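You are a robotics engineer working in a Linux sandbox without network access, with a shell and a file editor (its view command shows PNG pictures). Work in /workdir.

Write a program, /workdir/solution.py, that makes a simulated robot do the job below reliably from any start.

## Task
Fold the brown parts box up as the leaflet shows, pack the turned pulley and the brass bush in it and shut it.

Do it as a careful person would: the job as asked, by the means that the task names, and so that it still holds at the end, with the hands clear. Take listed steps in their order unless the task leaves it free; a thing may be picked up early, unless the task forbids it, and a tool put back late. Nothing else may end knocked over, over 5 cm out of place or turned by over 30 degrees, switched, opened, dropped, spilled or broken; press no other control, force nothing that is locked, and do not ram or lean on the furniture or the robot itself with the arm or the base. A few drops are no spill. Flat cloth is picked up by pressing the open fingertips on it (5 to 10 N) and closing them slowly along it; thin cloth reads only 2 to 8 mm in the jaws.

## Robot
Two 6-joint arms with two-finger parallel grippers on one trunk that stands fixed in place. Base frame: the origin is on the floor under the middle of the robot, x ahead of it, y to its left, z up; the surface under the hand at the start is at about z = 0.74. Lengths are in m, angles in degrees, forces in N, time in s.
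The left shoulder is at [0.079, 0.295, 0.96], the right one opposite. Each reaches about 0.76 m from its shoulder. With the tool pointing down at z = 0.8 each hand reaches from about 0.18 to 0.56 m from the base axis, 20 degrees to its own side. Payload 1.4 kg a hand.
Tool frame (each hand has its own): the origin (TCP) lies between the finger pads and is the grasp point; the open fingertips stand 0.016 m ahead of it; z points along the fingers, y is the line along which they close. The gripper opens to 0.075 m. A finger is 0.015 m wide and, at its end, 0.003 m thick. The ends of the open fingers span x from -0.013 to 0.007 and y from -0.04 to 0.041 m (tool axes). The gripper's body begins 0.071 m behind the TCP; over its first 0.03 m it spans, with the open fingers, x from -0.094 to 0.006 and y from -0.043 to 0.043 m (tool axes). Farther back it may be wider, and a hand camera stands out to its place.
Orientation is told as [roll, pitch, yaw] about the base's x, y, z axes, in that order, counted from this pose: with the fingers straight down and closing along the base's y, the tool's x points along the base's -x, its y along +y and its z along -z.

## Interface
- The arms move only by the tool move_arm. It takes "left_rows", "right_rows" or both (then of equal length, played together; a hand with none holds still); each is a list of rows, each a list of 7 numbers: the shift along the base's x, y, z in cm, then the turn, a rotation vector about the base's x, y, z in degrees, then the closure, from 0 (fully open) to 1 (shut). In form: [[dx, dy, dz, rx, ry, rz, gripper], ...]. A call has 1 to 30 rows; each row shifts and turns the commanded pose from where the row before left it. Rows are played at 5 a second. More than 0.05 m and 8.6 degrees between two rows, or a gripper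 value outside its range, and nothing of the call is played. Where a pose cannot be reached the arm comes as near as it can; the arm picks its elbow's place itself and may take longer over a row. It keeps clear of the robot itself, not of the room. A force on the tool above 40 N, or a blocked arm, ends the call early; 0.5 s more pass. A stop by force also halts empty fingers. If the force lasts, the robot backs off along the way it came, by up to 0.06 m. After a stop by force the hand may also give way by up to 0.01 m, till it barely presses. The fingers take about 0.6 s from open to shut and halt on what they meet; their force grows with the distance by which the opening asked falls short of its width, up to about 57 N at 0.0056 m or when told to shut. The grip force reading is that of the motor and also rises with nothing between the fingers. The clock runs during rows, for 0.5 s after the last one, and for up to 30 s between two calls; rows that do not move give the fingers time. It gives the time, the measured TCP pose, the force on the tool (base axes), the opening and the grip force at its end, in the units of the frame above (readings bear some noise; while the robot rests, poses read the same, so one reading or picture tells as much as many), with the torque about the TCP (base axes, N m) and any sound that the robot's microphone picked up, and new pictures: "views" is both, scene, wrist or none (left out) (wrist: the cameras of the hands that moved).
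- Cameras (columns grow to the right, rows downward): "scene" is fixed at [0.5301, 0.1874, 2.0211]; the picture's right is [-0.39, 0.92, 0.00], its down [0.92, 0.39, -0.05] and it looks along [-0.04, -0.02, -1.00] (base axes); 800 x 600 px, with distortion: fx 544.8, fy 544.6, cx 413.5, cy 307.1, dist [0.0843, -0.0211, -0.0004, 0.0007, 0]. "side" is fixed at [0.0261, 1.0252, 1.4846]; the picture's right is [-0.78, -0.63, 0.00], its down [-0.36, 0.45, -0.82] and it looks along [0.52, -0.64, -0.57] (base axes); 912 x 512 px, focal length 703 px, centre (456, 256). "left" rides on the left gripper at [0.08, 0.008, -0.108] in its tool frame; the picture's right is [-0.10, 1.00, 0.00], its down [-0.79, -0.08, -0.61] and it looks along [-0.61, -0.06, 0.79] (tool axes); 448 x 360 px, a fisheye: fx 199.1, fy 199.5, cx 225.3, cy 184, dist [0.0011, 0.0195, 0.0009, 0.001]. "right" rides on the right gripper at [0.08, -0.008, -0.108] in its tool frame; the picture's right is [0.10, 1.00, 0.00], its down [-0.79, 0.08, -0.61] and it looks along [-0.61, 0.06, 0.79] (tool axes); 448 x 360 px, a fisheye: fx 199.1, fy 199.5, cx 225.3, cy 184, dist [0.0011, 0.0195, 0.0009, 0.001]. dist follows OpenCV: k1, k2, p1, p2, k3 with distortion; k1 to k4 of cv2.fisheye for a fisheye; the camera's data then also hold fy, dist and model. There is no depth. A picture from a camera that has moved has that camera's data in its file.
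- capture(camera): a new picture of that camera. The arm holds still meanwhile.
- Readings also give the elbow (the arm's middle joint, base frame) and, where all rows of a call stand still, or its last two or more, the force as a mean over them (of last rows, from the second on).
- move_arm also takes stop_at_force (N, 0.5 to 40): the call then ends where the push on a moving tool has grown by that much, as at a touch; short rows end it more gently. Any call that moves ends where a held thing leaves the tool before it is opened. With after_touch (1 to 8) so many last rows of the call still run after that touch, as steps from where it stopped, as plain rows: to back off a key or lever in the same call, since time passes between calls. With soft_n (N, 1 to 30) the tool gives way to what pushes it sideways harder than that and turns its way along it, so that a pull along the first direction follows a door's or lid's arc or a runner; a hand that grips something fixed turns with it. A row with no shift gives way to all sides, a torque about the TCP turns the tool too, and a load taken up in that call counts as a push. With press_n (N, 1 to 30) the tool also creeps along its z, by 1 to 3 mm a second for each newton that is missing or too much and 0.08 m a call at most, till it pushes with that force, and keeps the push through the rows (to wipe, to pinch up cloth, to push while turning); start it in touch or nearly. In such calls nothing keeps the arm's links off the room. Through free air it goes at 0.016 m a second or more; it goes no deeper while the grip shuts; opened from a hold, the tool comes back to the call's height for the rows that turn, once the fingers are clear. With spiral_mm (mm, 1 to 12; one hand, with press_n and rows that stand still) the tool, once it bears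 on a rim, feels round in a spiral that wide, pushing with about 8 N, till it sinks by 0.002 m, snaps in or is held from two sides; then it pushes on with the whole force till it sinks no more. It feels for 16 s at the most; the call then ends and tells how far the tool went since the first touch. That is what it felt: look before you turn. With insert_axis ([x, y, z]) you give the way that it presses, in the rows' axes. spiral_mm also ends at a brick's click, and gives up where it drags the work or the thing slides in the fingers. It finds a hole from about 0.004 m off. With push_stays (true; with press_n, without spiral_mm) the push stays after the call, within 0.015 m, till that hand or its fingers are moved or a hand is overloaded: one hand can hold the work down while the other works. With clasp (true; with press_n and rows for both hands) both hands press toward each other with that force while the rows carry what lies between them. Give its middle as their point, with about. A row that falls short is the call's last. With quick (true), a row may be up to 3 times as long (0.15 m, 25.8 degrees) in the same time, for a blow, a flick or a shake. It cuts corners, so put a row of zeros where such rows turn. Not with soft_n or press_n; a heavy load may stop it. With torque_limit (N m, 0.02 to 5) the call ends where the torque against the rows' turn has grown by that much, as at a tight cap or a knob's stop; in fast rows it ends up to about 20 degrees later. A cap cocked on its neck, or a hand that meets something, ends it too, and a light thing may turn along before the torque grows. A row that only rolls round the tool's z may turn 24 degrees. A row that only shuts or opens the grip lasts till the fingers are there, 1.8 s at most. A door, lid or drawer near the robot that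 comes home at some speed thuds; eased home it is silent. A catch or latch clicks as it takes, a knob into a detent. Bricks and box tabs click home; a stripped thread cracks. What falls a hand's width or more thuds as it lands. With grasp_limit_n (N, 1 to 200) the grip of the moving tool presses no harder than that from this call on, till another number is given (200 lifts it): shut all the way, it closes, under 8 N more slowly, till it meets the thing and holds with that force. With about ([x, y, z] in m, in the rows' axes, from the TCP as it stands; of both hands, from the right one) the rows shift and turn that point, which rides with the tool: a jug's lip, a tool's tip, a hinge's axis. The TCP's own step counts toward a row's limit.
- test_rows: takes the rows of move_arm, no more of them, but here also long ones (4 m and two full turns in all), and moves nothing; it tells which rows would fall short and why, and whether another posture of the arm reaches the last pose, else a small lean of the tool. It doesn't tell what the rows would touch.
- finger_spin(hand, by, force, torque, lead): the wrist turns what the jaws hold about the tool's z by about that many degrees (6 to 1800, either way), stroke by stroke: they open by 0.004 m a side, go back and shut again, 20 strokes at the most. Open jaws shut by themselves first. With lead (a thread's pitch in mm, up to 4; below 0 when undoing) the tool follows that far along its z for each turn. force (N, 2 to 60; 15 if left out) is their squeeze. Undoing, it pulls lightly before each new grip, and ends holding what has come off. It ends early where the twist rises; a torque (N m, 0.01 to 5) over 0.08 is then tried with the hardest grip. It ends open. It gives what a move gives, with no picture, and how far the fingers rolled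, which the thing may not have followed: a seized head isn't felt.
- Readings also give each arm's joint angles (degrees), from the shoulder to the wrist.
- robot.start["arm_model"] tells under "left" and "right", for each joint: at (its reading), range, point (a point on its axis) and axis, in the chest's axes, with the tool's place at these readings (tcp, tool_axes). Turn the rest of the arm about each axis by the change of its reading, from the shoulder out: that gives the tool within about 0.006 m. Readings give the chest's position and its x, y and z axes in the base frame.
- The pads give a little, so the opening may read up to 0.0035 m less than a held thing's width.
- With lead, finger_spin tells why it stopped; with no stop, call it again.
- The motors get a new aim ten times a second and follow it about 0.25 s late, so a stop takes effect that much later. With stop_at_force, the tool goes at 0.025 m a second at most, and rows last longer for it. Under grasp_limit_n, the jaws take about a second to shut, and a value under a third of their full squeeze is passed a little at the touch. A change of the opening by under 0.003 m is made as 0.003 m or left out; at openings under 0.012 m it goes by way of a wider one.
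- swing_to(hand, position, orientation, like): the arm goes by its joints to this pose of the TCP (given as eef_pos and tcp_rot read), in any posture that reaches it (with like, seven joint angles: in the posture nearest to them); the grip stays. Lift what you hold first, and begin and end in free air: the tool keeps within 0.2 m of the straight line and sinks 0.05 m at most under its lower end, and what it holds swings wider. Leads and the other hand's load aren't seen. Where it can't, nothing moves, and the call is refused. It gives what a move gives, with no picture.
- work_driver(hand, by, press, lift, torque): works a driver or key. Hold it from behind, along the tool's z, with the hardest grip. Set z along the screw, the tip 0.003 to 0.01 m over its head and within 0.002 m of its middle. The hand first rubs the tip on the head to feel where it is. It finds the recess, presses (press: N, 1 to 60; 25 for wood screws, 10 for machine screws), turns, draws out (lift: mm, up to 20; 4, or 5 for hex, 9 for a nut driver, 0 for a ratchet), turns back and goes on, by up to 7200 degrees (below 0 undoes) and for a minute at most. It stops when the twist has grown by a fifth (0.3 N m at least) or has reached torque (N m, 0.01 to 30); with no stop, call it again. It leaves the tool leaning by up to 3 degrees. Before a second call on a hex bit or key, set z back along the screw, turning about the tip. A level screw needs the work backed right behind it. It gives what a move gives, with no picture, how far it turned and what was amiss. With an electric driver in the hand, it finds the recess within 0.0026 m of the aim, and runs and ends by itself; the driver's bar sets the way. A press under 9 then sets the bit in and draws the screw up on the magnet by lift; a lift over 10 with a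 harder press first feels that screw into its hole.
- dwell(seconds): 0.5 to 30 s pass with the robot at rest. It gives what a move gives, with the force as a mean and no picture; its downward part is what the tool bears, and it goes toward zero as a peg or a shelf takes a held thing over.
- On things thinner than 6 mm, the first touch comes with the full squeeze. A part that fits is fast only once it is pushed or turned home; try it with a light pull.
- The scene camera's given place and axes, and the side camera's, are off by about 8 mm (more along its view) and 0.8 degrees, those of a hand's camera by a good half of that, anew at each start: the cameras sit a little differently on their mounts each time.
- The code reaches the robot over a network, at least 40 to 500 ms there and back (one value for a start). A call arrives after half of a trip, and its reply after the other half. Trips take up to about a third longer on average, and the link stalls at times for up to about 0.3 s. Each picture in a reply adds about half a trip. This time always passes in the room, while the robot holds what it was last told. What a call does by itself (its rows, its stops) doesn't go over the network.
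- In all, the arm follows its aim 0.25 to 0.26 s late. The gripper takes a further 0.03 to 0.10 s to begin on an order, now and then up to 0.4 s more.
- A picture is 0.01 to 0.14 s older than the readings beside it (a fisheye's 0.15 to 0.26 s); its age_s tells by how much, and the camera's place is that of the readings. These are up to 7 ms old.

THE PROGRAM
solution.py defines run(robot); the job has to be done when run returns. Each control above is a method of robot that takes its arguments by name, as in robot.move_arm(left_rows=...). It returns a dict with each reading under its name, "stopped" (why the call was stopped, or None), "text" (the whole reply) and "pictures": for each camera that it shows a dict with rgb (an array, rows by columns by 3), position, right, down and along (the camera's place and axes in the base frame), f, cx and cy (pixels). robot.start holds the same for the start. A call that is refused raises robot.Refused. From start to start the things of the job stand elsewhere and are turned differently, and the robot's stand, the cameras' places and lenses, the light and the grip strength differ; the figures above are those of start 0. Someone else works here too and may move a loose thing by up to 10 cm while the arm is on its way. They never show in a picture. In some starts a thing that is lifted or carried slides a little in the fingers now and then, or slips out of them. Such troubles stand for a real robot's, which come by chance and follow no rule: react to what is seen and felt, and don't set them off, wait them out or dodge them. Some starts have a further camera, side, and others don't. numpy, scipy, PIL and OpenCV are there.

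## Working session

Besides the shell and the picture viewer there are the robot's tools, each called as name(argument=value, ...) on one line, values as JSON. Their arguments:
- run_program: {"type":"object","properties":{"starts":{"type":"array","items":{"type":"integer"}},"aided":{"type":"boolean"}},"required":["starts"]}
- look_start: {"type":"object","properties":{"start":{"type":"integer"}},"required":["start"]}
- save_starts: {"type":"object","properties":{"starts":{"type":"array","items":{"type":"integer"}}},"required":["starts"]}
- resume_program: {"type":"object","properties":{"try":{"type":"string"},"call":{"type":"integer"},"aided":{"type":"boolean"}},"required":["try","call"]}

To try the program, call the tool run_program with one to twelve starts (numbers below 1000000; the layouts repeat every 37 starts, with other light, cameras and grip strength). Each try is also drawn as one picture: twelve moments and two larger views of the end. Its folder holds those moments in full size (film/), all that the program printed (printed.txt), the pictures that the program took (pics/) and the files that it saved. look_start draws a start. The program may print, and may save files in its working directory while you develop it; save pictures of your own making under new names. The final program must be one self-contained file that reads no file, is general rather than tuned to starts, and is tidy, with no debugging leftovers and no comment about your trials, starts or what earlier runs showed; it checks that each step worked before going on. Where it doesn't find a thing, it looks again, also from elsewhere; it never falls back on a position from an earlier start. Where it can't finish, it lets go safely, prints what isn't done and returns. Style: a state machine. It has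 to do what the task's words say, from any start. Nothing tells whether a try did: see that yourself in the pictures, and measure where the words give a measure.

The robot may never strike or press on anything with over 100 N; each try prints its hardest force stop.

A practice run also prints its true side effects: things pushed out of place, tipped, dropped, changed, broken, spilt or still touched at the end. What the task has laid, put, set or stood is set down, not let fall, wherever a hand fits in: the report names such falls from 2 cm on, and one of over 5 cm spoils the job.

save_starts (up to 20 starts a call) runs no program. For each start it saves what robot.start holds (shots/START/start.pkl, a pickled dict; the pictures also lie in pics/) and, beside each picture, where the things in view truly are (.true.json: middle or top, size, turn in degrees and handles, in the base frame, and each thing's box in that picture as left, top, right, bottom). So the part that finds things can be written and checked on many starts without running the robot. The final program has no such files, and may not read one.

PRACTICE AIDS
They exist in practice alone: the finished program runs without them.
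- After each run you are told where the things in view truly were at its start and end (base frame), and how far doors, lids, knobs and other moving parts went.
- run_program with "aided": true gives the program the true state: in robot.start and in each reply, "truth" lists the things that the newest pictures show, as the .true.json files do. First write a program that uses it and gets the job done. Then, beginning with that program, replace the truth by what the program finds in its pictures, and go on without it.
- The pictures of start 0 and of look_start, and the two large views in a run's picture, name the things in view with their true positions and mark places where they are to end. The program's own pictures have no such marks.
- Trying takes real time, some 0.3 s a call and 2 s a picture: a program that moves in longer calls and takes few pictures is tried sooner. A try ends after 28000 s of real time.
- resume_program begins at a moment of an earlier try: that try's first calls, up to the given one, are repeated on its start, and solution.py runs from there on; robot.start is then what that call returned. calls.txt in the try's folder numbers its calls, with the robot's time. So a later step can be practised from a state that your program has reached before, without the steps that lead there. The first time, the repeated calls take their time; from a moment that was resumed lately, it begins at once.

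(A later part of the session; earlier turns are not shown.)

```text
truly, at the end (base frame, m): brown parts box middle [0.351, -0.062, 0.741], turned 0.0 degrees; turned pulley middle [0.313, -0.061, 0.751], turned 71.0 degrees; brown parts box inside top [0.35, -0.061, 0.743], turned 0.0 degrees; brass bush middle [0.382, -0.059, 0.752], turned 46.0 degrees; brown parts box left front ear middle [0.289, -0.121, 0.771], turned to 89.6 degrees (shut 90.0, open 0.0); brown parts box wall top middle [0.351, -0.121, 0.799], turned to 90.7 degrees (shut 90.0, open 0.0); brown parts box front wall middle [0.351, -0.124, 0.771], turned to 89.5 degrees (shut 90.0, open 0.0); brown parts box inner wall middle [0.351, -0.117, 0.771], turned to 88.6 degrees (shut 90.0, open 0.0); brown parts box lid flap middle [0.351, -0.113, 0.775], turned to 87.8 degrees (shut 90.0, open 0.0); brown parts box left side middle [0.259, -0.063, 0.771], turned to 89.7 degrees (shut 90.0, open 0.0); brown parts box left lid wing middle [0.267, -0.059, 0.779], turned to 99.5 degrees (shut 90.0, open 0.0); brown parts box right front ear middle [0.413, -0.12, 0.77], turned to 89.6 degrees (shut 90.0, open 0.0); brown parts box lid middle [0.35, -0.055, 0.8], turned to 92.0 degrees (shut 90.0, open 0.0); brown parts box left back ear middle [0.288, -0.004, 0.771], turned to 89.5 degrees (shut 90.0, open 0.0); brown parts box back wall middle [0.35, 0.0, 0.771], turned to 87.8 degrees (shut 90.0, open 0.0); brown parts box right back ear middle [0.412, -0.003, 0.77], turned to 89.5 degrees (shut 90.0, open 0.0)
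truly, parts that move: brown parts box back wall turns from 90 (shut) to 0 (open) degrees: -0 at the start, -2 to 90.4 on the way, 87.8 at the end; brown parts box left back ear turns from 90 (shut) to 0 (open) degrees: 0 at the start, -35.4 to 148.1 on the way, 89.5 at the end; brown parts box left side turns from 90 (shut) to 0 (open) degrees: -0 at the start, -0 to 148.8 on the way, 89.7 at the end; brown parts box lid turns from 90 (shut) to 0 (open) degrees: -0 at the start, -0.1 to 92 on the way, 92 at the end; brown parts box left lid wing turns from 90 (shut) to 0 (open) degrees: 0 at the start, 0 to 168.7 on the way, 99.5 at the end; brown parts box front wall turns from 90 (shut) to 0 (open) degrees: -0 at the start, -0.2 to 90.5 on the way, 89.5 at the end; brown parts box left front ear turns from 90 (shut) to 0 (open) degrees: -0 at the start, -35.4 to 139.6 on the way, 89.6 at the end; brown parts box right back ear turns from 90 (shut) to 0 (open) degrees: 0 at the start, -32.4 to 148 on the way, 89.5 at the end
The box is folded, packed and shut.

start 3839: the program ran to its end; ended at 1532 s after 646 calls; force stops 0; side effects: none; picture: runs/123_start3839/film.png
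truly, at the start (base frame, m): brown parts box middle [0.474, 0.204, 0.741], turned 49.0 degrees; turned pulley middle [0.29, -0.09, 0.748], turned -42.0 degrees; brown parts box inside top [0.473, 0.205, 0.743], turned 49.0 degrees; brass bush middle [0.258, 0.099, 0.749], turned 29.0 degrees; brown parts box left lid wing middle [0.268, 0.241, 0.741], turned to 0.0 degrees (shut 90.0, open 0.0); brown parts box left back ear middle [0.329, 0.171, 0.741], turned to 0.0 degrees (shut 90.0, open 0.0); brown parts box lid middle [0.341, 0.32, 0.741], turned to -0.0 degrees (shut 90.0, open 0.0); brown parts box back wall middle [0.406, 0.263, 0.741], turned to -0.0 degrees (shut 90.0, open 0.0); brown parts box lid flap middle [0.281, 0.373, 0.741], turned to -0.0 degrees (shut 90.0, open 0.0); brown parts box left side middle [0.394, 0.113, 0.741], turned to -0.0 degrees (shut 90.0, open 0.0); brown parts box right lid wing middle [0.411, 0.403, 0.741], turned to 0.0 degrees (shut 90.0, open 0.0); brown parts box right back ear middle [0.488, 0.352, 0.741], turned to 0.0 degrees (shut 90.0, open 0.0); brown parts box left front ear middle [0.46, 0.055, 0.741], turned to -0.0 degrees (shut 90.0, open 0.0); brown parts box right side middle [0.554, 0.294, 0.741], turned to -0.0 degrees (shut 90.0, open 0.0); brown parts box front wall middle [0.542, 0.144, 0.741], turned to -0.0 degrees (shut 90.0, open 0.0); brown parts box wall top middle [0.566, 0.122, 0.741], turned to -0.0 degrees (shut 90.0, open 0.0)
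truly, at the end (base frame, m): brown parts box middle [0.357, -0.071, 0.741], turned -2.0 degrees; turned pulley middle [0.316, -0.068, 0.751], turned -85.0 degrees; brown parts box inside top [0.357, -0.069, 0.743], turned -2.0 degrees; brass bush middle [0.382, -0.071, 0.752], turned -37.0 degrees; brown parts box left front ear middle [0.293, -0.127, 0.771], turned to 89.6 degrees (shut 90.0, open 0.0); brown parts box wall top middle [0.355, -0.13, 0.8], turned to 84.3 degrees (shut 90.0, open 0.0); brown parts box front wall middle [0.355, -0.133, 0.771], turned to 89.5 degrees (shut 90.0, open 0.0); brown parts box inner wall middle [0.355, -0.126, 0.772], turned to 94.9 degrees (shut 90.0, open 0.0); brown parts box lid flap middle [0.355, -0.121, 0.776], turned to 88.3 degrees (shut 90.0, open 0.0); brown parts box right front ear middle [0.417, -0.131, 0.771], turned to 89.6 degrees (shut 90.0, open 0.0); brown parts box left lid wing middle [0.274, -0.064, 0.78], turned to 101.7 degrees (shut 90.0, open 0.0); brown parts box left side middle [0.265, -0.068, 0.771], turned to 89.2 degrees (shut 90.0, open 0.0); brown parts box lid middle [0.357, -0.064, 0.8], turned to 91.5 degrees (shut 90.0, open 0.0); brown parts box left back ear middle [0.296, -0.011, 0.771], turned to 89.5 degrees (shut 90.0, open 0.0); brown parts box back wall middle [0.359, -0.008, 0.771], turned to 87.8 degrees (shut 90.0, open 0.0); brown parts box right back ear middle [0.421, -0.015, 0.771], turned to 89.5 degrees (shut 90.0, open 0.0)
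truly, parts that move: brown parts box left lid wing turns from 90 (shut) to 0 (open) degrees: 0 at the start, -0.1 to 172 on the way, 101.7 at the end; brown parts box left back ear turns from 90 (shut) to 0 (open) degrees: 0 at the start, -29.6 to 149.4 on the way, 89.5 at the end; brown parts box lid turns from 90 (shut) to 0 (open) degrees: -0 at the start, -0.1 to 91.5 on the way, 91.5 at the end; brown parts box back wall turns from 90 (shut) to 0 (open) degrees: -0 at the start, -0.6 to 90.4 on the way, 87.8 at the end; brown parts box lid flap turns from 90 (shut) to 0 (open) degrees: -0 at the start, -0 to 104.1 on the way, 88.3 at the end; brown parts box left side turns from 90 (shut) to 0 (open) degrees: -0 at the start, -0 to 147.4 on the way, 89.2 at the end; brown parts box right lid wing turns from 90 (shut) to 0 (open) degrees: 0 at the start, -0.1 to 168.6 on the way, 99.6 at the end; brown parts box right back ear turns from 90 (shut) to 0 (open) degrees: 0 at the start, -30.7 to 148 on the way, 89.5 at the end
The box is folded, packed and shut.

start 3844: the program ran to its end; ended at 1294 s after 587 calls; force stops 0; side effects: none; picture: runs/123_start3844/film.png
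truly, at the start (base frame, m): brown parts box middle [0.395, 0.28, 0.741], turned -104.0 degrees; turned pulley middle [0.448, -0.018, 0.748], turned 142.0 degrees; brown parts box inside top [0.396, 0.279, 0.743], turned -104.0 degrees; brass bush middle [0.287, 0.01, 0.749], turned -122.0 degrees; brown parts box front wall middle [0.307, 0.302, 0.741], turned to -0.0 degrees (shut 90.0, open 0.0); brown parts box wall top middle [0.275, 0.31, 0.741], turned to -0.0 degrees (shut 90.0, open 0.0); brown parts box inner wall middle [0.244, 0.317, 0.741], turned to -0.0 degrees (shut 90.0, open 0.0); brown parts box left front ear middle [0.339, 0.418, 0.741], turned to -0.0 degrees (shut 90.0, open 0.0); brown parts box right front ear middle [0.281, 0.184, 0.741], turned to -0.0 degrees (shut 90.0, open 0.0); brown parts box left side middle [0.424, 0.397, 0.741], turned to -0.0 degrees (shut 90.0, open 0.0); brown parts box right side middle [0.366, 0.163, 0.741], turned to -0.0 degrees (shut 90.0, open 0.0); brown parts box back wall middle [0.483, 0.258, 0.741], turned to -0.0 degrees (shut 90.0, open 0.0); brown parts box left back ear middle [0.509, 0.375, 0.741], turned to 0.0 degrees (shut 90.0, open 0.0); brown parts box right back ear middle [0.451, 0.142, 0.741], turned to 0.0 degrees (shut 90.0, open 0.0); brown parts box lid middle [0.566, 0.237, 0.741], turned to -0.0 degrees (shut 90.0, open 0.0); brown parts box left lid wing middle [0.595, 0.341, 0.741], turned to 0.0 degrees (shut 90.0, open 0.0)
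truly, at the end (base frame, m): brown parts box middle [0.353, -0.045, 0.741], turned -1.0 degrees; brown parts box inside top [0.353, -0.044, 0.743], turned -1.0 degrees; brass bush middle [0.376, -0.044, 0.752], turned -176.0 degrees; brown parts box left front ear middle [0.289, -0.103, 0.771], turned to 89.6 degrees (shut 90.0, open 0.0); brown parts box wall top middle [0.352, -0.104, 0.8], turned to 80.7 degrees (shut 90.0, open 0.0); brown parts box front wall middle [0.351, -0.107, 0.771], turned to 89.6 degrees (shut 90.0, open 0.0); brown parts box inner wall middle [0.352, -0.1, 0.772], turned to 98.5 degrees (shut 90.0, open 0.0); brown parts box lid flap middle [0.352, -0.095, 0.776], turned to 88.3 degrees (shut 90.0, open 0.0); brown parts box left back ear middle [0.291, 0.014, 0.771], turned to 89.5 degrees (shut 90.0, open 0.0); brown parts box back wall middle [0.354, 0.017, 0.771], turned to 87.8 degrees (shut 90.0, open 0.0); brown parts box right front ear middle [0.414, -0.105, 0.771], turned to 89.6 degrees (shut 90.0, open 0.0); brown parts box left lid wing middle [0.27, -0.04, 0.78], turned to 101.6 degrees (shut 90.0, open 0.0); brown parts box left side middle [0.261, -0.044, 0.771], turned to 89.5 degrees (shut 90.0, open 0.0); brown parts box lid middle [0.353, -0.038, 0.8], turned to 91.5 degrees (shut 90.0, open 0.0); brown parts box right back ear middle [0.416, 0.012, 0.771], turned to 89.5 degrees (shut 90.0, open 0.0); brown parts box right lid wing middle [0.436, -0.043, 0.78], turned to 101.2 degrees (shut 90.0, open 0.0)
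truly, parts that move: brown parts box front wall turns from 90 (shut) to 0 (open) degrees: -0 at the start, -0.1 to 90.4 on the way, 89.6 at the end; brown parts box wall top turns from 90 (shut) to 0 (open) degrees: -0 at the start, -0 to 97.5 on the way, 80.7 at the end; brown parts box inner wall turns from 90 (shut) to 0 (open) degrees: -0 at the start, -0 to 110.1 on the way, 98.5 at the end; brown parts box left front ear turns from 90 (shut) to 0 (open) degrees: -0 at the start, -29.7 to 139.9 on the way, 89.6 at the end; brown parts box right front ear turns from 90 (shut) to 0 (open) degrees: -0 at the start, -32.2 to 140.4 on the way, 89.6 at the end; brown parts box left side turns from 90 (shut) to 0 (open) degrees: -0 at the start, -0 to 147.5 on the way, 89.5 at the end; brown parts box right side turns from 90 (shut) to 0 (open) degrees: -0 at the start, -0 to 148 on the way, 89.7 at the end; brown parts box back wall turns from 90 (shut) to 0 (open) degrees: -0 at the start, -1.7 to 90.4 on the way, 87.8 at the end
back_wall: the right hand has no hold on the box
The box is folded, packed and shut.

start 3847: the program ran to its end; ended at 1489 s after 639 calls; force stops 0; side effects: none; picture: runs/123_start3847/film.png
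truly, at the start (base frame, m): brown parts box middle [0.387, 0.068, 0.741], turned 68.0 degrees; turned pulley middle [0.42, -0.154, 0.748], turned -41.0 degrees; brown parts box inside top [0.385, 0.069, 0.743], turned 68.0 degrees; brass bush middle [0.281, -0.181, 0.749], turned -39.0 degrees; brown parts box back wall middle [0.303, 0.103, 0.741], turned to -0.0 degrees (shut 90.0, open 0.0); brown parts box lid middle [0.224, 0.136, 0.741], turned to -0.0 degrees (shut 90.0, open 0.0); brown parts box left back ear middle [0.26, -0.01, 0.741], turned to 0.0 degrees (shut 90.0, open 0.0); brown parts box right back ear middle [0.352, 0.213, 0.741], turned to 0.0 degrees (shut 90.0, open 0.0); brown parts box left side middle [0.341, -0.043, 0.741], turned to -0.0 degrees (shut 90.0, open 0.0); brown parts box right side middle [0.433, 0.18, 0.741], turned to -0.0 degrees (shut 90.0, open 0.0); brown parts box front wall middle [0.471, 0.034, 0.741], turned to -0.0 degrees (shut 90.0, open 0.0); brown parts box left lid wing middle [0.18, 0.037, 0.741], turned to 0.0 degrees (shut 90.0, open 0.0); brown parts box right lid wing middle [0.263, 0.236, 0.741], turned to 0.0 degrees (shut 90.0, open 0.0); brown parts box wall top middle [0.501, 0.021, 0.741], turned to -0.0 degrees (shut 90.0, open 0.0); brown parts box lid flap middle [0.149, 0.166, 0.741], turned to -0.0 degrees (shut 90.0, open 0.0); brown parts box left front ear middle [0.422, -0.077, 0.741], turned to -0.0 degrees (shut 90.0, open 0.0)
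truly, at the end (base frame, m): brown parts box middle [0.365, -0.064, 0.741], turned 0.0 degrees; turned pulley middle [0.326, -0.063, 0.751], turned -114.0 degrees; brown parts box inside top [0.365, -0.062, 0.743], turned 0.0 degrees; brass bush middle [0.393, -0.063, 0.752], turned -104.0 degrees; brown parts box left front ear middle [0.302, -0.122, 0.771], turned to 89.6 degrees (shut 90.0, open 0.0); brown parts box wall top middle [0.365, -0.123, 0.8], turned to 84.5 degrees (shut 90.0, open 0.0); brown parts box front wall middle [0.365, -0.126, 0.771], turned to 89.5 degrees (shut 90.0, open 0.0); brown parts box inner wall middle [0.365, -0.119, 0.772], turned to 94.7 degrees (shut 90.0, open 0.0); brown parts box lid flap middle [0.365, -0.114, 0.776], turned to 88.3 degrees (shut 90.0, open 0.0); brown parts box right front ear middle [0.427, -0.123, 0.771], turned to 89.6 degrees (shut 90.0, open 0.0); brown parts box left side middle [0.273, -0.064, 0.771], turned to 89.2 degrees (shut 90.0, open 0.0); brown parts box left lid wing middle [0.282, -0.06, 0.78], turned to 99.2 degrees (shut 90.0, open 0.0); brown parts box left back ear middle [0.303, -0.005, 0.771], turned to 89.5 degrees (shut 90.0, open 0.0); brown parts box lid middle [0.365, -0.057, 0.8], turned to 91.5 degrees (shut 90.0, open 0.0); brown parts box back wall middle [0.366, -0.001, 0.771], turned to 87.8 degrees (shut 90.0, open 0.0); brown parts box right back ear middle [0.428, -0.006, 0.771], turned to 89.5 degrees (shut 90.0, open 0.0)
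truly, parts that move: brown parts box back wall turns from 90 (shut) to 0 (open) degrees: -0 at the start, -1.5 to 90.4 on the way, 87.8 at the end; brown parts box lid turns from 90 (shut) to 0 (open) degrees: -0 at the start, -0.1 to 91.5 on the way, 91.5 at the end; brown parts box left back ear turns from 90 (shut) to 0 (open) degrees: 0 at the start, -31.5 to 147.9 on the way, 89.5 at the end; brown parts box right back ear turns from 90 (shut) to 0 (open) degrees: 0 at the start, -28.2 to 147.2 on the way, 89.5 at the end; brown parts box left side turns from 90 (shut) to 0 (open) degrees: -0 at the start, -0 to 147.9 on the way, 89.2 at the end; brown parts box right side turns from 90 (shut) to 0 (open) degrees: -0 at the start, -0 to 147.1 on the way, 89.9 at the end; brown parts box front wall turns from 90 (shut) to 0 (open) degrees: -0 at the start, -1.2 to 90.5 on the way, 89.5 at the end; brown parts box left lid wing turns from 90 (shut) to 0 (open) degrees: 0 at the start, 0 to 168.6 on the way, 99.2 at the end
The box is folded, packed and shut.

start 3845: the program ran to its end; ended at 1588 s after 658 calls; force stops 0; side effects: none; picture: runs/123_start3845/film.png
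truly, at the start (base frame, m): brown parts box middle [0.468, 0.214, 0.741], turned 114.0 degrees; turned pulley middle [0.583, -0.033, 0.748], turned -139.0 degrees; brown parts box inside top [0.467, 0.213, 0.743], turned 114.0 degrees; brass bush middle [0.368, -0.065, 0.749], turned -128.0 degrees; brown parts box back wall middle [0.386, 0.176, 0.741], turned to -0.0 degrees (shut 90.0, open 0.0); brown parts box lid middle [0.308, 0.141, 0.741], turned to -0.0 degrees (shut 90.0, open 0.0); brown parts box right lid wing middle [0.261, 0.238, 0.741], turned to 0.0 degrees (shut 90.0, open 0.0); brown parts box right back ear middle [0.339, 0.287, 0.741], turned to 0.0 degrees (shut 90.0, open 0.0); brown parts box lid flap middle [0.234, 0.108, 0.741], turned to -0.0 degrees (shut 90.0, open 0.0); brown parts box right side middle [0.418, 0.324, 0.741], turned to -0.0 degrees (shut 90.0, open 0.0); brown parts box left lid wing middle [0.35, 0.042, 0.741], turned to 0.0 degrees (shut 90.0, open 0.0); brown parts box left back ear middle [0.438, 0.068, 0.741], turned to 0.0 degrees (shut 90.0, open 0.0); brown parts box left side middle [0.518, 0.104, 0.741], turned to -0.0 degrees (shut 90.0, open 0.0); brown parts box front wall middle [0.551, 0.252, 0.741], turned to -0.0 degrees (shut 90.0, open 0.0); brown parts box right front ear middle [0.498, 0.36, 0.741], turned to -0.0 degrees (shut 90.0, open 0.0); brown parts box wall top middle [0.58, 0.265, 0.741], turned to -0.0 degrees (shut 90.0, open 0.0)
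truly, at the end (base frame, m): brown parts box middle [0.345, -0.046, 0.741], turned 0.0 degrees; turned pulley middle [0.311, -0.047, 0.751], turned -165.0 degrees; brown parts box inside top [0.345, -0.044, 0.743], turned 0.0 degrees; brass bush middle [0.37, -0.047, 0.752], turned -165.0 degrees; brown parts box left front ear middle [0.283, -0.104, 0.771], turned to 89.6 degrees (shut 90.0, open 0.0); brown parts box wall top middle [0.345, -0.104, 0.8], turned to 85.8 degrees (shut 90.0, open 0.0); brown parts box front wall middle [0.345, -0.107, 0.771], turned to 89.5 degrees (shut 90.0, open 0.0); brown parts box inner wall middle [0.345, -0.1, 0.771], turned to 93.4 degrees (shut 90.0, open 0.0); brown parts box lid flap middle [0.345, -0.096, 0.775], turned to 87.9 degrees (shut 90.0, open 0.0); brown parts box left back ear middle [0.283, 0.013, 0.771], turned to 89.5 degrees (shut 90.0, open 0.0); brown parts box back wall middle [0.346, 0.017, 0.771], turned to 87.8 degrees (shut 90.0, open 0.0); brown parts box right front ear middle [0.407, -0.104, 0.771], turned to 89.6 degrees (shut 90.0, open 0.0); brown parts box left side middle [0.253, -0.045, 0.771], turned to 89.6 degrees (shut 90.0, open 0.0); brown parts box left lid wing middle [0.261, -0.041, 0.779], turned to 97.8 degrees (shut 90.0, open 0.0); brown parts box right back ear middle [0.408, 0.013, 0.771], turned to 89.5 degrees (shut 90.0, open 0.0); brown parts box lid middle [0.345, -0.038, 0.8], turned to 91.9 degrees (shut 90.0, open 0.0)
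truly, parts that move: brown parts box back wall turns from 90 (shut) to 0 (open) degrees: -0 at the start, -0.6 to 90.4 on the way, 87.8 at the end; brown parts box lid turns from 90 (shut) to 0 (open) degrees: -0 at the start, -0.1 to 91.9 on the way, 91.9 at the end; brown parts box right lid wing turns from 90 (shut) to 0 (open) degrees: 0 at the start, 0 to 167.8 on the way, 99 at the end; brown parts box right back ear turns from 90 (shut) to 0 (open) degrees: 0 at the start, -38 to 148.2 on the way, 89.5 at the end; brown parts box lid flap turns from 90 (shut) to 0 (open) degrees: -0 at the start, -0 to 102.8 on the way, 87.9 at the end; brown parts box right side turns from 90 (shut) to 0 (open) degrees: -0 at the start, -0 to 149.5 on the way, 89.3 at the end; brown parts box left lid wing turns from 90 (shut) to 0 (open) degrees: 0 at the start, -0.1 to 165.6 on the way, 97.8 at the end; brown parts box left back ear turns from 90 (shut) to 0 (open) degrees: 0 at the start, -30.2 to 148.1 on the way, 89.5 at the end
The box is folded, packed and shut.

start 3811: the program ran to its end; ended at 1407 s after 644 calls; force stops 0; side effects: none; picture: runs/123_start3811/film.png
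truly, at the start (base frame, m): brown parts box middle [0.43, 0.181, 0.741], turned -91.0 degrees; turned pulley middle [0.38, -0.016, 0.748], turned 135.0 degrees; brown parts box inside top [0.432, 0.181, 0.743], turned -91.0 degrees; brass bush middle [0.573, -0.073, 0.749], turned -153.0 degrees; brown parts box wall top middle [0.307, 0.182, 0.741], turned to -0.0 degrees (shut 90.0, open 0.0); brown parts box front wall middle [0.339, 0.182, 0.741], turned to -0.0 degrees (shut 90.0, open 0.0); brown parts box inner wall middle [0.275, 0.183, 0.741], turned to -0.0 degrees (shut 90.0, open 0.0); brown parts box left front ear middle [0.344, 0.302, 0.741], turned to -0.0 degrees (shut 90.0, open 0.0); brown parts box left side middle [0.432, 0.301, 0.741], turned to -0.0 degrees (shut 90.0, open 0.0); brown parts box right front ear middle [0.341, 0.061, 0.741], turned to -0.0 degrees (shut 90.0, open 0.0); brown parts box right side middle [0.429, 0.06, 0.741], turned to -0.0 degrees (shut 90.0, open 0.0); brown parts box back wall middle [0.521, 0.18, 0.741], turned to -0.0 degrees (shut 90.0, open 0.0); brown parts box left back ear middle [0.519, 0.3, 0.741], turned to 0.0 degrees (shut 90.0, open 0.0); brown parts box right back ear middle [0.516, 0.059, 0.741], turned to 0.0 degrees (shut 90.0, open 0.0); brown parts box lid middle [0.607, 0.178, 0.741], turned to -0.0 degrees (shut 90.0, open 0.0); brown parts box left lid wing middle [0.611, 0.286, 0.741], turned to 0.0 degrees (shut 90.0, open 0.0)
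truly, at the end (base frame, m): brown parts box middle [0.35, -0.065, 0.741], turned 0.0 degrees; turned pulley middle [0.309, -0.066, 0.751], turned 93.0 degrees; brown parts box inside top [0.35, -0.063, 0.743], turned 0.0 degrees; brass bush middle [0.374, -0.066, 0.752], turned -177.0 degrees; brown parts box left front ear middle [0.287, -0.123, 0.771], turned to 89.6 degrees (shut 90.0, open 0.0); brown parts box wall top middle [0.35, -0.123, 0.8], turned to 80.8 degrees (shut 90.0, open 0.0); brown parts box front wall middle [0.35, -0.126, 0.771], turned to 89.6 degrees (shut 90.0, open 0.0); brown parts box inner wall middle [0.35, -0.119, 0.772], turned to 98.4 degrees (shut 90.0, open 0.0); brown parts box lid flap middle [0.35, -0.115, 0.776], turned to 88.2 degrees (shut 90.0, open 0.0); brown parts box left side middle [0.258, -0.064, 0.771], turned to 89.2 degrees (shut 90.0, open 0.0); brown parts box left lid wing middle [0.266, -0.06, 0.779], turned to 99.2 degrees (shut 90.0, open 0.0); brown parts box right front ear middle [0.412, -0.123, 0.771], turned to 89.6 degrees (shut 90.0, open 0.0); brown parts box lid middle [0.35, -0.058, 0.8], turned to 91.6 degrees (shut 90.0, open 0.0); brown parts box left back ear middle [0.288, -0.006, 0.771], turned to 89.5 degrees (shut 90.0, open 0.0); brown parts box back wall middle [0.35, -0.002, 0.771], turned to 87.8 degrees (shut 90.0, open 0.0); brown parts box right back ear middle [0.413, -0.006, 0.771], turned to 89.5 degrees (shut 90.0, open 0.0)
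truly, parts that move: brown parts box wall top turns from 90 (shut) to 0 (open) degrees: -0 at the start, -0 to 96.9 on the way, 80.8 at the end; brown parts box front wall turns from 90 (shut) to 0 (open) degrees: -0 at the start, -0.1 to 90.5 on the way, 89.6 at the end; brown parts box inner wall turns from 90 (shut) to 0 (open) degrees: -0 at the start, -0 to 108.6 on the way, 98.4 at the end; brown parts box left front ear turns from 90 (shut) to 0 (open) degrees: -0 at the start, -27.9 to 139.5 on the way, 89.6 at the end; brown parts box left side turns from 90 (shut) to 0 (open) degrees: -0 at the start, -0 to 147 on the way, 89.2 at the end; brown parts box right front ear turns from 90 (shut) to 0 (open) degrees: -0 at the start, -29.6 to 139.1 on the way, 89.6 at the end; brown parts box right side turns from 90 (shut) to 0 (open) degrees: -0 at the start, -0 to 147.4 on the way, 89.5 at the end; brown parts box back wall turns from 90 (shut) to 0 (open) degrees: -0 at the start, -3 to 90.4 on the way, 87.8 at the end
clear: the part slipped out of the fingers
pack: the part slipped out of the fingers
The box is folded, packed and shut.

start 3817: the program ran to its end; ended at 1330 s after 595 calls; force stops 0; side effects: none; picture: runs/123_start3817/film.png
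truly, at the start (base frame, m): brown parts box middle [0.427, 0.02, 0.741], turned -116.0 degrees; turned pulley middle [0.374, -0.161, 0.748], turned -159.0 degrees; brown parts box inside top [0.428, 0.019, 0.743], turned -116.0 degrees; brass bush middle [0.284, -0.16, 0.749], turned -81.0 degrees; brown parts box right side middle [0.374, -0.088, 0.741], turned to -0.0 degrees (shut 90.0, open 0.0); brown parts box right front ear middle [0.295, -0.049, 0.741], turned to -0.0 degrees (shut 90.0, open 0.0); brown parts box right back ear middle [0.452, -0.127, 0.741], turned to 0.0 degrees (shut 90.0, open 0.0); brown parts box left front ear middle [0.401, 0.167, 0.741], turned to -0.0 degrees (shut 90.0, open 0.0); brown parts box front wall middle [0.345, 0.06, 0.741], turned to -0.0 degrees (shut 90.0, open 0.0); brown parts box right lid wing middle [0.54, -0.155, 0.741], turned to 0.0 degrees (shut 90.0, open 0.0); brown parts box wall top middle [0.316, 0.074, 0.741], turned to -0.0 degrees (shut 90.0, open 0.0); brown parts box inner wall middle [0.287, 0.089, 0.741], turned to -0.0 degrees (shut 90.0, open 0.0); brown parts box back wall middle [0.508, -0.02, 0.741], turned to -0.0 degrees (shut 90.0, open 0.0); leaflet middle [0.688, 0.483, 0.873], turned -93.0 degrees; brown parts box lid middle [0.585, -0.057, 0.741], turned to -0.0 degrees (shut 90.0, open 0.0); brown parts box left side middle [0.48, 0.129, 0.741], turned to -0.0 degrees (shut 90.0, open 0.0)
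truly, at the end (base frame, m): brown parts box middle [0.362, -0.065, 0.741], turned 0.0 degrees; turned pulley middle [0.322, -0.068, 0.751], turned 128.0 degrees; brown parts box inside top [0.362, -0.064, 0.743], turned 0.0 degrees; brass bush middle [0.388, -0.068, 0.752], turned -135.0 degrees; brown parts box left front ear middle [0.3, -0.124, 0.771], turned to 89.6 degrees (shut 90.0, open 0.0); brown parts box wall top middle [0.362, -0.124, 0.8], turned to 87.0 degrees (shut 90.0, open 0.0); brown parts box front wall middle [0.362, -0.127, 0.771], turned to 89.5 degrees (shut 90.0, open 0.0); brown parts box inner wall middle [0.362, -0.12, 0.771], turned to 92.3 degrees (shut 90.0, open 0.0); brown parts box lid flap middle [0.362, -0.116, 0.775], turned to 87.9 degrees (shut 90.0, open 0.0); brown parts box left side middle [0.27, -0.066, 0.771], turned to 89.3 degrees (shut 90.0, open 0.0); brown parts box right front ear middle [0.424, -0.124, 0.77], turned to 89.6 degrees (shut 90.0, open 0.0); brown parts box left lid wing middle [0.279, -0.061, 0.779], turned to 101.4 degrees (shut 90.0, open 0.0); brown parts box lid middle [0.362, -0.058, 0.8], turned to 91.9 degrees (shut 90.0, open 0.0); brown parts box left back ear middle [0.299, -0.007, 0.771], turned to 89.5 degrees (shut 90.0, open 0.0); brown parts box back wall middle [0.362, -0.003, 0.771], turned to 87.8 degrees (shut 90.0, open 0.0); brown parts box right back ear middle [0.423, -0.007, 0.77], turned to 89.5 degrees (shut 90.0, open 0.0)
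truly, parts that move: brown parts box right side turns from 90 (shut) to 0 (open) degrees: -0 at the start, -0 to 146.8 on the way, 90.7 at the end; brown parts box right front ear turns from 90 (shut) to 0 (open) degrees: -0 at the start, -27.9 to 140.2 on the way, 89.6 at the end; brown parts box right back ear turns from 90 (shut) to 0 (open) degrees: 0 at the start, -27.9 to 147.6 on the way, 89.5 at the end; brown parts box left front ear turns from 90 (shut) to 0 (open) degrees: -0 at the start, -28.1 to 139.5 on the way, 89.6 at the end; brown parts box front wall turns from 90 (shut) to 0 (open) degrees: -0 at the start, -0.1 to 90.5 on the way, 89.5 at the end; brown parts box right lid wing turns from 90 (shut) to 0 (open) degrees: 0 at the start, 0 to 169.5 on the way, 100.2 at the end; brown parts box wall top turns from 90 (shut) to 0 (open) degrees: -0 at the start, -0 to 97.4 on the way, 87 at the end; brown parts box inner wall turns from 90 (shut) to 0 (open) degrees: -0 at the start, -0 to 108 on the way, 92.3 at the end
The box is folded, packed and shut.

start 3820: the program ran to its end; ended at 1474 s after 597 calls; force stops 0; side effects: none; picture: runs/123_start3820/film.png
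truly, at the start (base frame, m): brown parts box middle [0.305, 0.063, 0.741], turned -118.0 degrees; turned pulley middle [0.337, -0.214, 0.748], turned 130.0 degrees; brown parts box inside top [0.307, 0.062, 0.743], turned -118.0 degrees; brass bush middle [0.198, -0.162, 0.749], turned 167.0 degrees; brown parts box front wall middle [0.225, 0.105, 0.741], turned to -0.0 degrees (shut 90.0, open 0.0); brown parts box wall top middle [0.197, 0.12, 0.741], turned to -0.0 degrees (shut 90.0, open 0.0); brown parts box inner wall middle [0.168, 0.135, 0.741], turned to -0.0 degrees (shut 90.0, open 0.0); brown parts box right front ear middle [0.172, -0.003, 0.741], turned to -0.0 degrees (shut 90.0, open 0.0); brown parts box right side middle [0.249, -0.044, 0.741], turned to -0.0 degrees (shut 90.0, open 0.0); brown parts box left front ear middle [0.284, 0.21, 0.741], turned to -0.0 degrees (shut 90.0, open 0.0); brown parts box left side middle [0.362, 0.169, 0.741], turned to -0.0 degrees (shut 90.0, open 0.0); brown parts box back wall middle [0.386, 0.02, 0.741], turned to -0.0 degrees (shut 90.0, open 0.0); brown parts box right back ear middle [0.327, -0.085, 0.741], turned to 0.0 degrees (shut 90.0, open 0.0); brown parts box left back ear middle [0.439, 0.128, 0.741], turned to 0.0 degrees (shut 90.0, open 0.0); brown parts box right lid wing middle [0.413, -0.116, 0.741], turned to 0.0 degrees (shut 90.0, open 0.0); brown parts box lid middle [0.461, -0.02, 0.741], turned to -0.0 degrees (shut 90.0, open 0.0)
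truly, at the end (base frame, m): brown parts box middle [0.353, -0.055, 0.741], turned -1.0 degrees; turned pulley middle [0.313, -0.054, 0.751], turned 112.0 degrees; brown parts box inside top [0.353, -0.054, 0.743], turned -1.0 degrees; brass bush middle [0.377, -0.054, 0.752], turned 147.0 degrees; brown parts box left front ear middle [0.29, -0.113, 0.771], turned to 89.6 degrees (shut 90.0, open 0.0); brown parts box wall top middle [0.352, -0.114, 0.8], turned to 84.7 degrees (shut 90.0, open 0.0); brown parts box front wall middle [0.352, -0.117, 0.771], turned to 89.5 degrees (shut 90.0, open 0.0); brown parts box inner wall middle [0.352, -0.11, 0.772], turned to 94.5 degrees (shut 90.0, open 0.0); brown parts box lid flap middle [0.352, -0.106, 0.775], turned to 87.8 degrees (shut 90.0, open 0.0); brown parts box right front ear middle [0.414, -0.115, 0.771], turned to 89.6 degrees (shut 90.0, open 0.0); brown parts box left side middle [0.261, -0.054, 0.771], turned to 89.3 degrees (shut 90.0, open 0.0); brown parts box left lid wing middle [0.27, -0.05, 0.779], turned to 100.9 degrees (shut 90.0, open 0.0); brown parts box left back ear middle [0.292, 0.004, 0.771], turned to 89.5 degrees (shut 90.0, open 0.0); brown parts box back wall middle [0.354, 0.007, 0.771], turned to 87.8 degrees (shut 90.0, open 0.0); brown parts box lid middle [0.353, -0.048, 0.8], turned to 92.0 degrees (shut 90.0, open 0.0); brown parts box right back ear middle [0.416, 0.002, 0.771], turned to 89.5 degrees (shut 90.0, open 0.0)
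truly, parts that move: brown parts box front wall turns from 90 (shut) to 0 (open) degrees: -0 at the start, -0.2 to 90.5 on the way, 89.5 at the end; brown parts box wall top turns from 90 (shut) to 0 (open) degrees: -0 at the start, -0 to 97.3 on the way, 84.7 at the end; brown parts box inner wall turns from 90 (shut) to 0 (open) degrees: -0 at the start, -0 to 105.4 on the way, 94.5 at the end; brown parts box right front ear turns from 90 (shut) to 0 (open) degrees: -0 at the start, -30 to 140 on the way, 89.6 at the end; brown parts box right side turns from 90 (shut) to 0 (open) degrees: -0 at the start, -0 to 147.5 on the way, 89.6 at the end; brown parts box left front ear turns from 90 (shut) to 0 (open) degrees: -0 at the start, -30.4 to 139.8 on the way, 89.6 at the end; brown parts box left side turns from 90 (shut) to 0 (open) degrees: -0 at the start, -0.1 to 147.6 on the way, 89.3 at the end; brown parts box back wall turns from 90 (shut) to 0 (open) degrees: -0 at the start, -1.3 to 90.4 on the way, 87.8 at the end
The box is folded, packed and shut.

start 3832: the program ran to its end; ended at 1238 s after 583 calls; force stops 0; side effects: none; picture: runs/123_start3832/film.png
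truly, at the start (base frame, m): brown parts box middle [0.474, 0.291, 0.741], turned -133.0 degrees; turned pulley middle [0.282, 0.094, 0.748], turned -57.0 degrees; brown parts box inside top [0.475, 0.29, 0.743], turned -133.0 degrees; brass bush middle [0.407, -0.105, 0.749], turned 90.0 degrees; brown parts box inner wall middle [0.36, 0.396, 0.741], turned to -0.0 degrees (shut 90.0, open 0.0); brown parts box wall top middle [0.384, 0.374, 0.741], turned to -0.0 degrees (shut 90.0, open 0.0); brown parts box front wall middle [0.407, 0.353, 0.741], turned to -0.0 degrees (shut 90.0, open 0.0); brown parts box right front ear middle [0.328, 0.262, 0.741], turned to -0.0 degrees (shut 90.0, open 0.0); brown parts box right side middle [0.393, 0.202, 0.741], turned to -0.0 degrees (shut 90.0, open 0.0); brown parts box left front ear middle [0.491, 0.439, 0.741], turned to -0.0 degrees (shut 90.0, open 0.0); brown parts box left side middle [0.556, 0.38, 0.741], turned to -0.0 degrees (shut 90.0, open 0.0); brown parts box back wall middle [0.541, 0.23, 0.741], turned to -0.0 degrees (shut 90.0, open 0.0); brown parts box right back ear middle [0.457, 0.143, 0.741], turned to 0.0 degrees (shut 90.0, open 0.0); brown parts box left back ear middle [0.62, 0.32, 0.741], turned to 0.0 degrees (shut 90.0, open 0.0); brown parts box lid middle [0.604, 0.172, 0.741], turned to -0.0 degrees (shut 90.0, open 0.0); brown parts box right lid wing middle [0.533, 0.09, 0.741], turned to 0.0 degrees (shut 90.0, open 0.0)
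truly, at the end (base frame, m): brown parts box middle [0.368, -0.064, 0.741], turned 0.0 degrees; turned pulley middle [0.334, -0.061, 0.751], turned -119.0 degrees; brown parts box inside top [0.368, -0.063, 0.743], turned 0.0 degrees; brass bush middle [0.392, -0.065, 0.752], turned 55.0 degrees; brown parts box left front ear middle [0.305, -0.123, 0.771], turned to 89.6 degrees (shut 90.0, open 0.0); brown parts box wall top middle [0.368, -0.123, 0.8], turned to 86.6 degrees (shut 90.0, open 0.0); brown parts box front wall middle [0.368, -0.126, 0.771], turned to 89.5 degrees (shut 90.0, open 0.0); brown parts box inner wall middle [0.368, -0.119, 0.771], turned to 92.7 degrees (shut 90.0, open 0.0); brown parts box lid flap middle [0.368, -0.115, 0.776], turned to 87.9 degrees (shut 90.0, open 0.0); brown parts box right front ear middle [0.43, -0.123, 0.77], turned to 89.6 degrees (shut 90.0, open 0.0); brown parts box left side middle [0.276, -0.064, 0.771], turned to 89.3 degrees (shut 90.0, open 0.0); brown parts box left lid wing middle [0.285, -0.06, 0.779], turned to 101.7 degrees (shut 90.0, open 0.0); brown parts box lid middle [0.368, -0.057, 0.8], turned to 91.9 degrees (shut 90.0, open 0.0); brown parts box left back ear middle [0.306, -0.006, 0.771], turned to 89.5 degrees (shut 90.0, open 0.0); brown parts box back wall middle [0.368, -0.002, 0.771], turned to 87.8 degrees (shut 90.0, open 0.0); brown parts box right back ear middle [0.43, -0.006, 0.77], turned to 89.5 degrees (shut 90.0, open 0.0)
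truly, parts that move: brown parts box inner wall turns from 90 (shut) to 0 (open) degrees: -0 at the start, -0 to 104.6 on the way, 92.7 at the end; brown parts box wall top turns from 90 (shut) to 0 (open) degrees: -0 at the start, -0 to 97.5 on the way, 86.6 at the end; brown parts box front wall turns from 90 (shut) to 0 (open) degrees: -0 at the start, -0.2 to 90.5 on the way, 89.5 at the end; brown parts box right front ear turns from 90 (shut) to 0 (open) degrees: -0 at the start, -31.9 to 140 on the way, 89.6 at the end; brown parts box right side turns from 90 (shut) to 0 (open) degrees: -0 at the start, -0 to 147.9 on the way, 90.3 at the end; brown parts box left front ear turns from 90 (shut) to 0 (open) degrees: -0 at the start, -27.9 to 139.8 on the way, 89.6 at the end; brown parts box left side turns from 90 (shut) to 0 (open) degrees: -0 at the start, -0 to 146.6 on the way, 89.3 at the end; brown parts box back wall turns from 90 (shut) to 0 (open) degrees: -0 at the start, -0.9 to 90.4 on the way, 87.8 at the end
The box is folded, packed and shut.

start 3846: the program ran to its end; ended at 191 s after 101 calls; force stops 0; side effects: none; picture: runs/123_start3846/film.png
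truly, at the start (base frame, m): brown parts box middle [0.384, 0.216, 0.741], turned 42.0 degrees; turned pulley middle [0.222, -0.009, 0.748], turned -163.0 degrees; brown parts box inside top [0.383, 0.217, 0.743], turned 42.0 degrees; brass bush middle [0.395, -0.088, 0.749], turned -38.0 degrees; brown parts box back wall middle [0.323, 0.283, 0.741], turned to -0.0 degrees (shut 90.0, open 0.0); brown parts box left back ear middle [0.236, 0.199, 0.741], turned to 0.0 degrees (shut 90.0, open 0.0); brown parts box lid middle [0.265, 0.346, 0.741], turned to -0.0 degrees (shut 90.0, open 0.0); brown parts box left side middle [0.295, 0.134, 0.741], turned to -0.0 degrees (shut 90.0, open 0.0); brown parts box left lid wing middle [0.184, 0.275, 0.741], turned to 0.0 degrees (shut 90.0, open 0.0); brown parts box right back ear middle [0.414, 0.362, 0.741], turned to 0.0 degrees (shut 90.0, open 0.0); brown parts box front wall middle [0.446, 0.149, 0.741], turned to -0.0 degrees (shut 90.0, open 0.0); brown parts box right side middle [0.473, 0.297, 0.741], turned to -0.0 degrees (shut 90.0, open 0.0); brown parts box right lid wing middle [0.343, 0.421, 0.741], turned to 0.0 degrees (shut 90.0, open 0.0); brown parts box left front ear middle [0.355, 0.07, 0.741], turned to -0.0 degrees (shut 90.0, open 0.0); brown parts box lid flap middle [0.211, 0.405, 0.741], turned to -0.0 degrees (shut 90.0, open 0.0); brown parts box wall top middle [0.468, 0.125, 0.741], turned to -0.0 degrees (shut 90.0, open 0.0)
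truly, at the end (base frame, m): brown parts box middle [0.384, 0.216, 0.741], turned 42.0 degrees; turned pulley middle [0.173, 0.063, 0.748], turned -164.0 degrees; brown parts box inside top [0.383, 0.217, 0.743], turned 42.0 degrees; brass bush middle [0.395, -0.088, 0.749], turned -38.0 degrees; brown parts box lid flap middle [0.211, 0.405, 0.741], turned to -0.0 degrees (shut 90.0, open 0.0); brown parts box lid middle [0.265, 0.346, 0.741], turned to -0.0 degrees (shut 90.0, open 0.0); brown parts box right lid wing middle [0.343, 0.421, 0.741], turned to 0.0 degrees (shut 90.0, open 0.0); brown parts box left lid wing middle [0.184, 0.275, 0.741], turned to 0.0 degrees (shut 90.0, open 0.0); brown parts box back wall middle [0.323, 0.283, 0.741], turned to -0.0 degrees (shut 90.0, open 0.0); brown parts box right back ear middle [0.414, 0.362, 0.741], turned to 0.0 degrees (shut 90.0, open 0.0); brown parts box left back ear middle [0.236, 0.199, 0.741], turned to 0.0 degrees (shut 90.0, open 0.0); brown parts box right side middle [0.473, 0.297, 0.741], turned to -0.0 degrees (shut 90.0, open 0.0); brown parts box left side middle [0.295, 0.134, 0.741], turned to -0.0 degrees (shut 90.0, open 0.0); brown parts box left front ear middle [0.355, 0.07, 0.741], turned to -0.0 degrees (shut 90.0, open 0.0); leaflet middle [0.628, 0.592, 0.873], turned -94.0 degrees
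truly, parts that move: brown parts box back wall turns from 90 (shut) to 0 (open) degrees: -0 at the start, -0 to -0 on the way, -0 at the end; brown parts box left back ear turns from 90 (shut) to 0 (open) degrees: 0 at the start, 0 to 0 on the way, 0 at the end; brown parts box lid turns from 90 (shut) to 0 (open) degrees: -0 at the start, -0 to -0 on the way, -0 at the end; brown parts box left side turns from 90 (shut) to 0 (open) degrees: -0 at the start, -0 to -0 on the way, -0 at the end; brown parts box left lid wing turns from 90 (shut) to 0 (open) degrees: 0 at the start, 0 to 0 on the way, 0 at the end; brown parts box right back ear turns from 90 (shut) to 0 (open) degrees: 0 at the start, 0 to 0 on the way, 0 at the end; brown parts box front wall turns from 90 (shut) to 0 (open) degrees: -0 at the start, -0 to -0 on the way, -0 at the end; brown parts box right side turns from 90 (shut) to 0 (open) degrees: -0 at the start, -0 to -0 on the way, -0 at the end
clear: the fingers have missed the pulley
clear: the pulley is out of reach
clear: the pulley is out of reach
clear: the pulley is out of reach
clear: the pulley is out of reach
clear: the pulley is out of reach
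Stopped at the step "clear": the box is not folded, the parts are not packed and the box is not shut.
```

```bash
cd /workdir; w/sm 12; sed -n '/===== clear/,$p' runs/123_start3846/out.txt | cut -c1-170 | head -30
```

```text
123_start3811 last check_lid push 2 carry 4 seat 1 FAIL 0 644 1406.9 real 1169 s cpu 90 s
    46 clear STOPPED stopped in row 5 (right hand): the held thing left the tool 
    46 clear SETBACK the part slipped out of the fingers @ clear:1842 put_aside:1726 set_down:1712 move:902 play:878 >[430.0 181.0 -90.8] p[391.0 -38.0 8.0] b[573.0 -73.0 9.0]
    570 pack STOPPED stopped in row 7 (right hand): the held thing left the tool 
    570 pack SETBACK the part slipped out of the fingers @ pack:2058 set_down:1712 move:902 play:878 >p[306.0 -63.0 11.0] b[480.0 -234.0 9.0]
123_start3817 last check_lid push 2 carry 4 seat 2 FAIL 0 595 1330.0 real 1110 s cpu 89 s
123_start3820 last check_lid push 2 carry 5 seat 1 FAIL 0 597 1474.0 real 1162 s cpu 91 s
123_start3832 last check_lid push 2 carry 4 seat 1 FAIL 0 583 1238.3 real 1051 s cpu 88 s
    53 clear STOPPED stopped in row 1 (right hand): the held thing left the tool 
123_start3834 last check_lid push 3 carry 4 seat 5 FAIL 0 689 1517.9 real 1282 s cpu 90 s
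    202 ears SETBACK the left hand cannot reach [547. 41. 63.] @ ears:1868 turn_ear:1631 approach:1468 fly:1412 fly:941 joints_for:361 >rfe83
    204 ears TEXT left hand out of reach, approached as far as the arm can: row 1 (row 1: the arm can't take that pose from this posture; short by 0.01 m and 1.0 degrees) 
    238 ears STOPPED stopped in row 6 (right hand): the force on the tool passed its limit at 40 N (the readings are from after the stop) 
    238 ears SETBACK stopped in row 6 (right hand): the force on the tool passed its limit at 40 N (the readings are from after the stop) @ ears:1868 turn_ear:1607 hold:1477 come_down >
123_start3836 last check_lid push 4 carry 3 seat 1 FAIL 0 591 1258.5 real 1123 s cpu 91 s
123_start3838 last check_lid push 3 carry 3 seat 1 FAIL 0 577 1366.5 real 1162 s cpu 88 s
123_start3839 last check_lid push 6 carry 5 seat 2 FAIL 0 646 1531.4 real 1225 s cpu 98 s
    630 shut STOPPED stopped in row 4 (right hand): the held thing left the tool 
123_start3844 last check_lid push 2 carry 3 seat 1 FAIL 0 587 1294.3 real 1104 s cpu 93 s
    463 back_wall SETBACK the right hand has no hold on the box @ back_wall:2033 hold_wall_top:1997 hold:1480 >[350.0 -47.0 -1.2]
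123_start3845 last check_lid push 8 carry 6 seat 1 FAIL 0 658 1588.0 real 1266 s cpu 102 s
123_start3846 last clear push 0 carry 0 seat 0 FAIL 0 101 190.6 real 214 s cpu 29 s
    38 clear SETBACK the fingers have missed the pulley @ clear:1842 put_aside:1724 pick:1703 >[384.0 216.0 42.5] p[173.0 63.0 8.0] b[395.0 -88.0 9.0]
    49 clear SETBACK the pulley is out of reach @ clear:1842 put_aside:1724 pick:1690 grip_for:1685 >p[173.0 63.0 8.0] b[395.0 -88.0 9.0]
    60 clear SETBACK the pulley is out of reach @ clear:1842 put_aside:1724 pick:1690 grip_for:1685 >p[173.0 63.0 8.0] b[395.0 -88.0 9.0]
    71 clear SETBACK the pulley is out of reach @ clear:1842 put_aside:1724 pick:1690 grip_for:1685 >p[173.0 63.0 8.0] b[395.0 -88.0 9.0]
    82 clear SETBACK the pulley is out of reach @ clear:1842 put_aside:1724 pick:1690 grip_for:1685 >p[173.0 63.0 8.0] b[395.0 -88.0 9.0]
    93 clear SETBACK the pulley is out of reach @ clear:1842 put_aside:1724 pick:1690 grip_for:1685 >p[173.0 63.0 8.0] b[395.0 -88.0 9.0]
123_start3847 last check_lid push 7 carry 3 seat 2 FAIL 0 639 1489.2 real 1253 s cpu 99 s
  29   69.7 ===== clear
  29   69.7 spot v15 pulley none 0.04 [626.5 -41.5] err [404.5 -32.5]
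  29   69.7 spot v16 pulley none 0.17 [563.6 102.5] err [341.6 111.5]
  29   69.7 spot v17 pulley OK 0.69 [213.4 -11.2] err [-8.6 -2.2]
  29   69.7 spot v18 bush none 0.00 [399.7 -120.2] err [4.7 -32.2]
  29   69.7 spot v19 bush none 0.00 [399.7 -120.2] err [4.7 -32.2]
  29   69.7 spot v20 bush OK 0.76 [386.7 -93.1] err [-8.3 -5.1]
  29   69.7 pick pulley (15,5,25,-10,35,-20,-28,42,48)
  32   82.9  spot v21 pulley OK 0.68 [212.7 -11.5] err [-9.3 -2.5]
  34   86.0  spot v22 pulley OK 0.77 [210.9 -10.4] err [-11.1 -1.4]
  38   97.0 SETBACK the fingers have missed the pulley @ enter:1768 clear:1842 put_aside:1724 pick:1703
  39   97.0 TRUE setback [384.0 216.0 42.5]   p[173.0 63.0 8.0] b[395.0 -88.0 9.0]
  39   97.0 back_off
  46  108.1 ===== clear
  46  108.1 pick pulley (15,5,25,-10,35,-20,-28,42,48)
  49  112.7  spot v23 pulley OK 0.53 [166.3 61.7] err [-6.7 -1.3]
  49  112.7 SETBACK the pulley is out of reach @ enter:1768 clear:1842 put_aside:1724 pick:1690 grip_for:1685
  50  112.7 TRUE setback    p[173.0 63.0 8.0] b[395.0 -88.0 9.0]
  50  112.7 back_off
  57  124.3 ===== clear
  57  124.3 pick pulley (15,5,25,-10,35,-20,-28,42,48)
  60  129.1  spot v24 pulley OK 0.59 [166.8 60.3] err [-6.2 -2.7]
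  60  129.1 SETBACK the pulley is out of reach @ enter:1768 clear:1842 put_aside:1724 pick:1690 grip_for:1685
  61  129.1 TRUE setback    p[173.0 63.0 8.0] b[395.0 -88.0 9.0]
  61  129.1 back_off
  68  140.9 ===== clear
  68  140.9 pick pulley (15,5,25,-10,35,-20,-28,42,48)
  71  145.7  spot v25 pulley OK 0.65 [166.5 60.6] err [-6.5 -2.4]
  71  145.7 SETBACK the pulley is out of reach @ enter:1768 clear:1842 put_aside:1724 pick:1690 grip_for:1685
  72  145.7 TRUE setback    p[173.0 63.0 8.0] b[395.0 -88.0 9.0]
```

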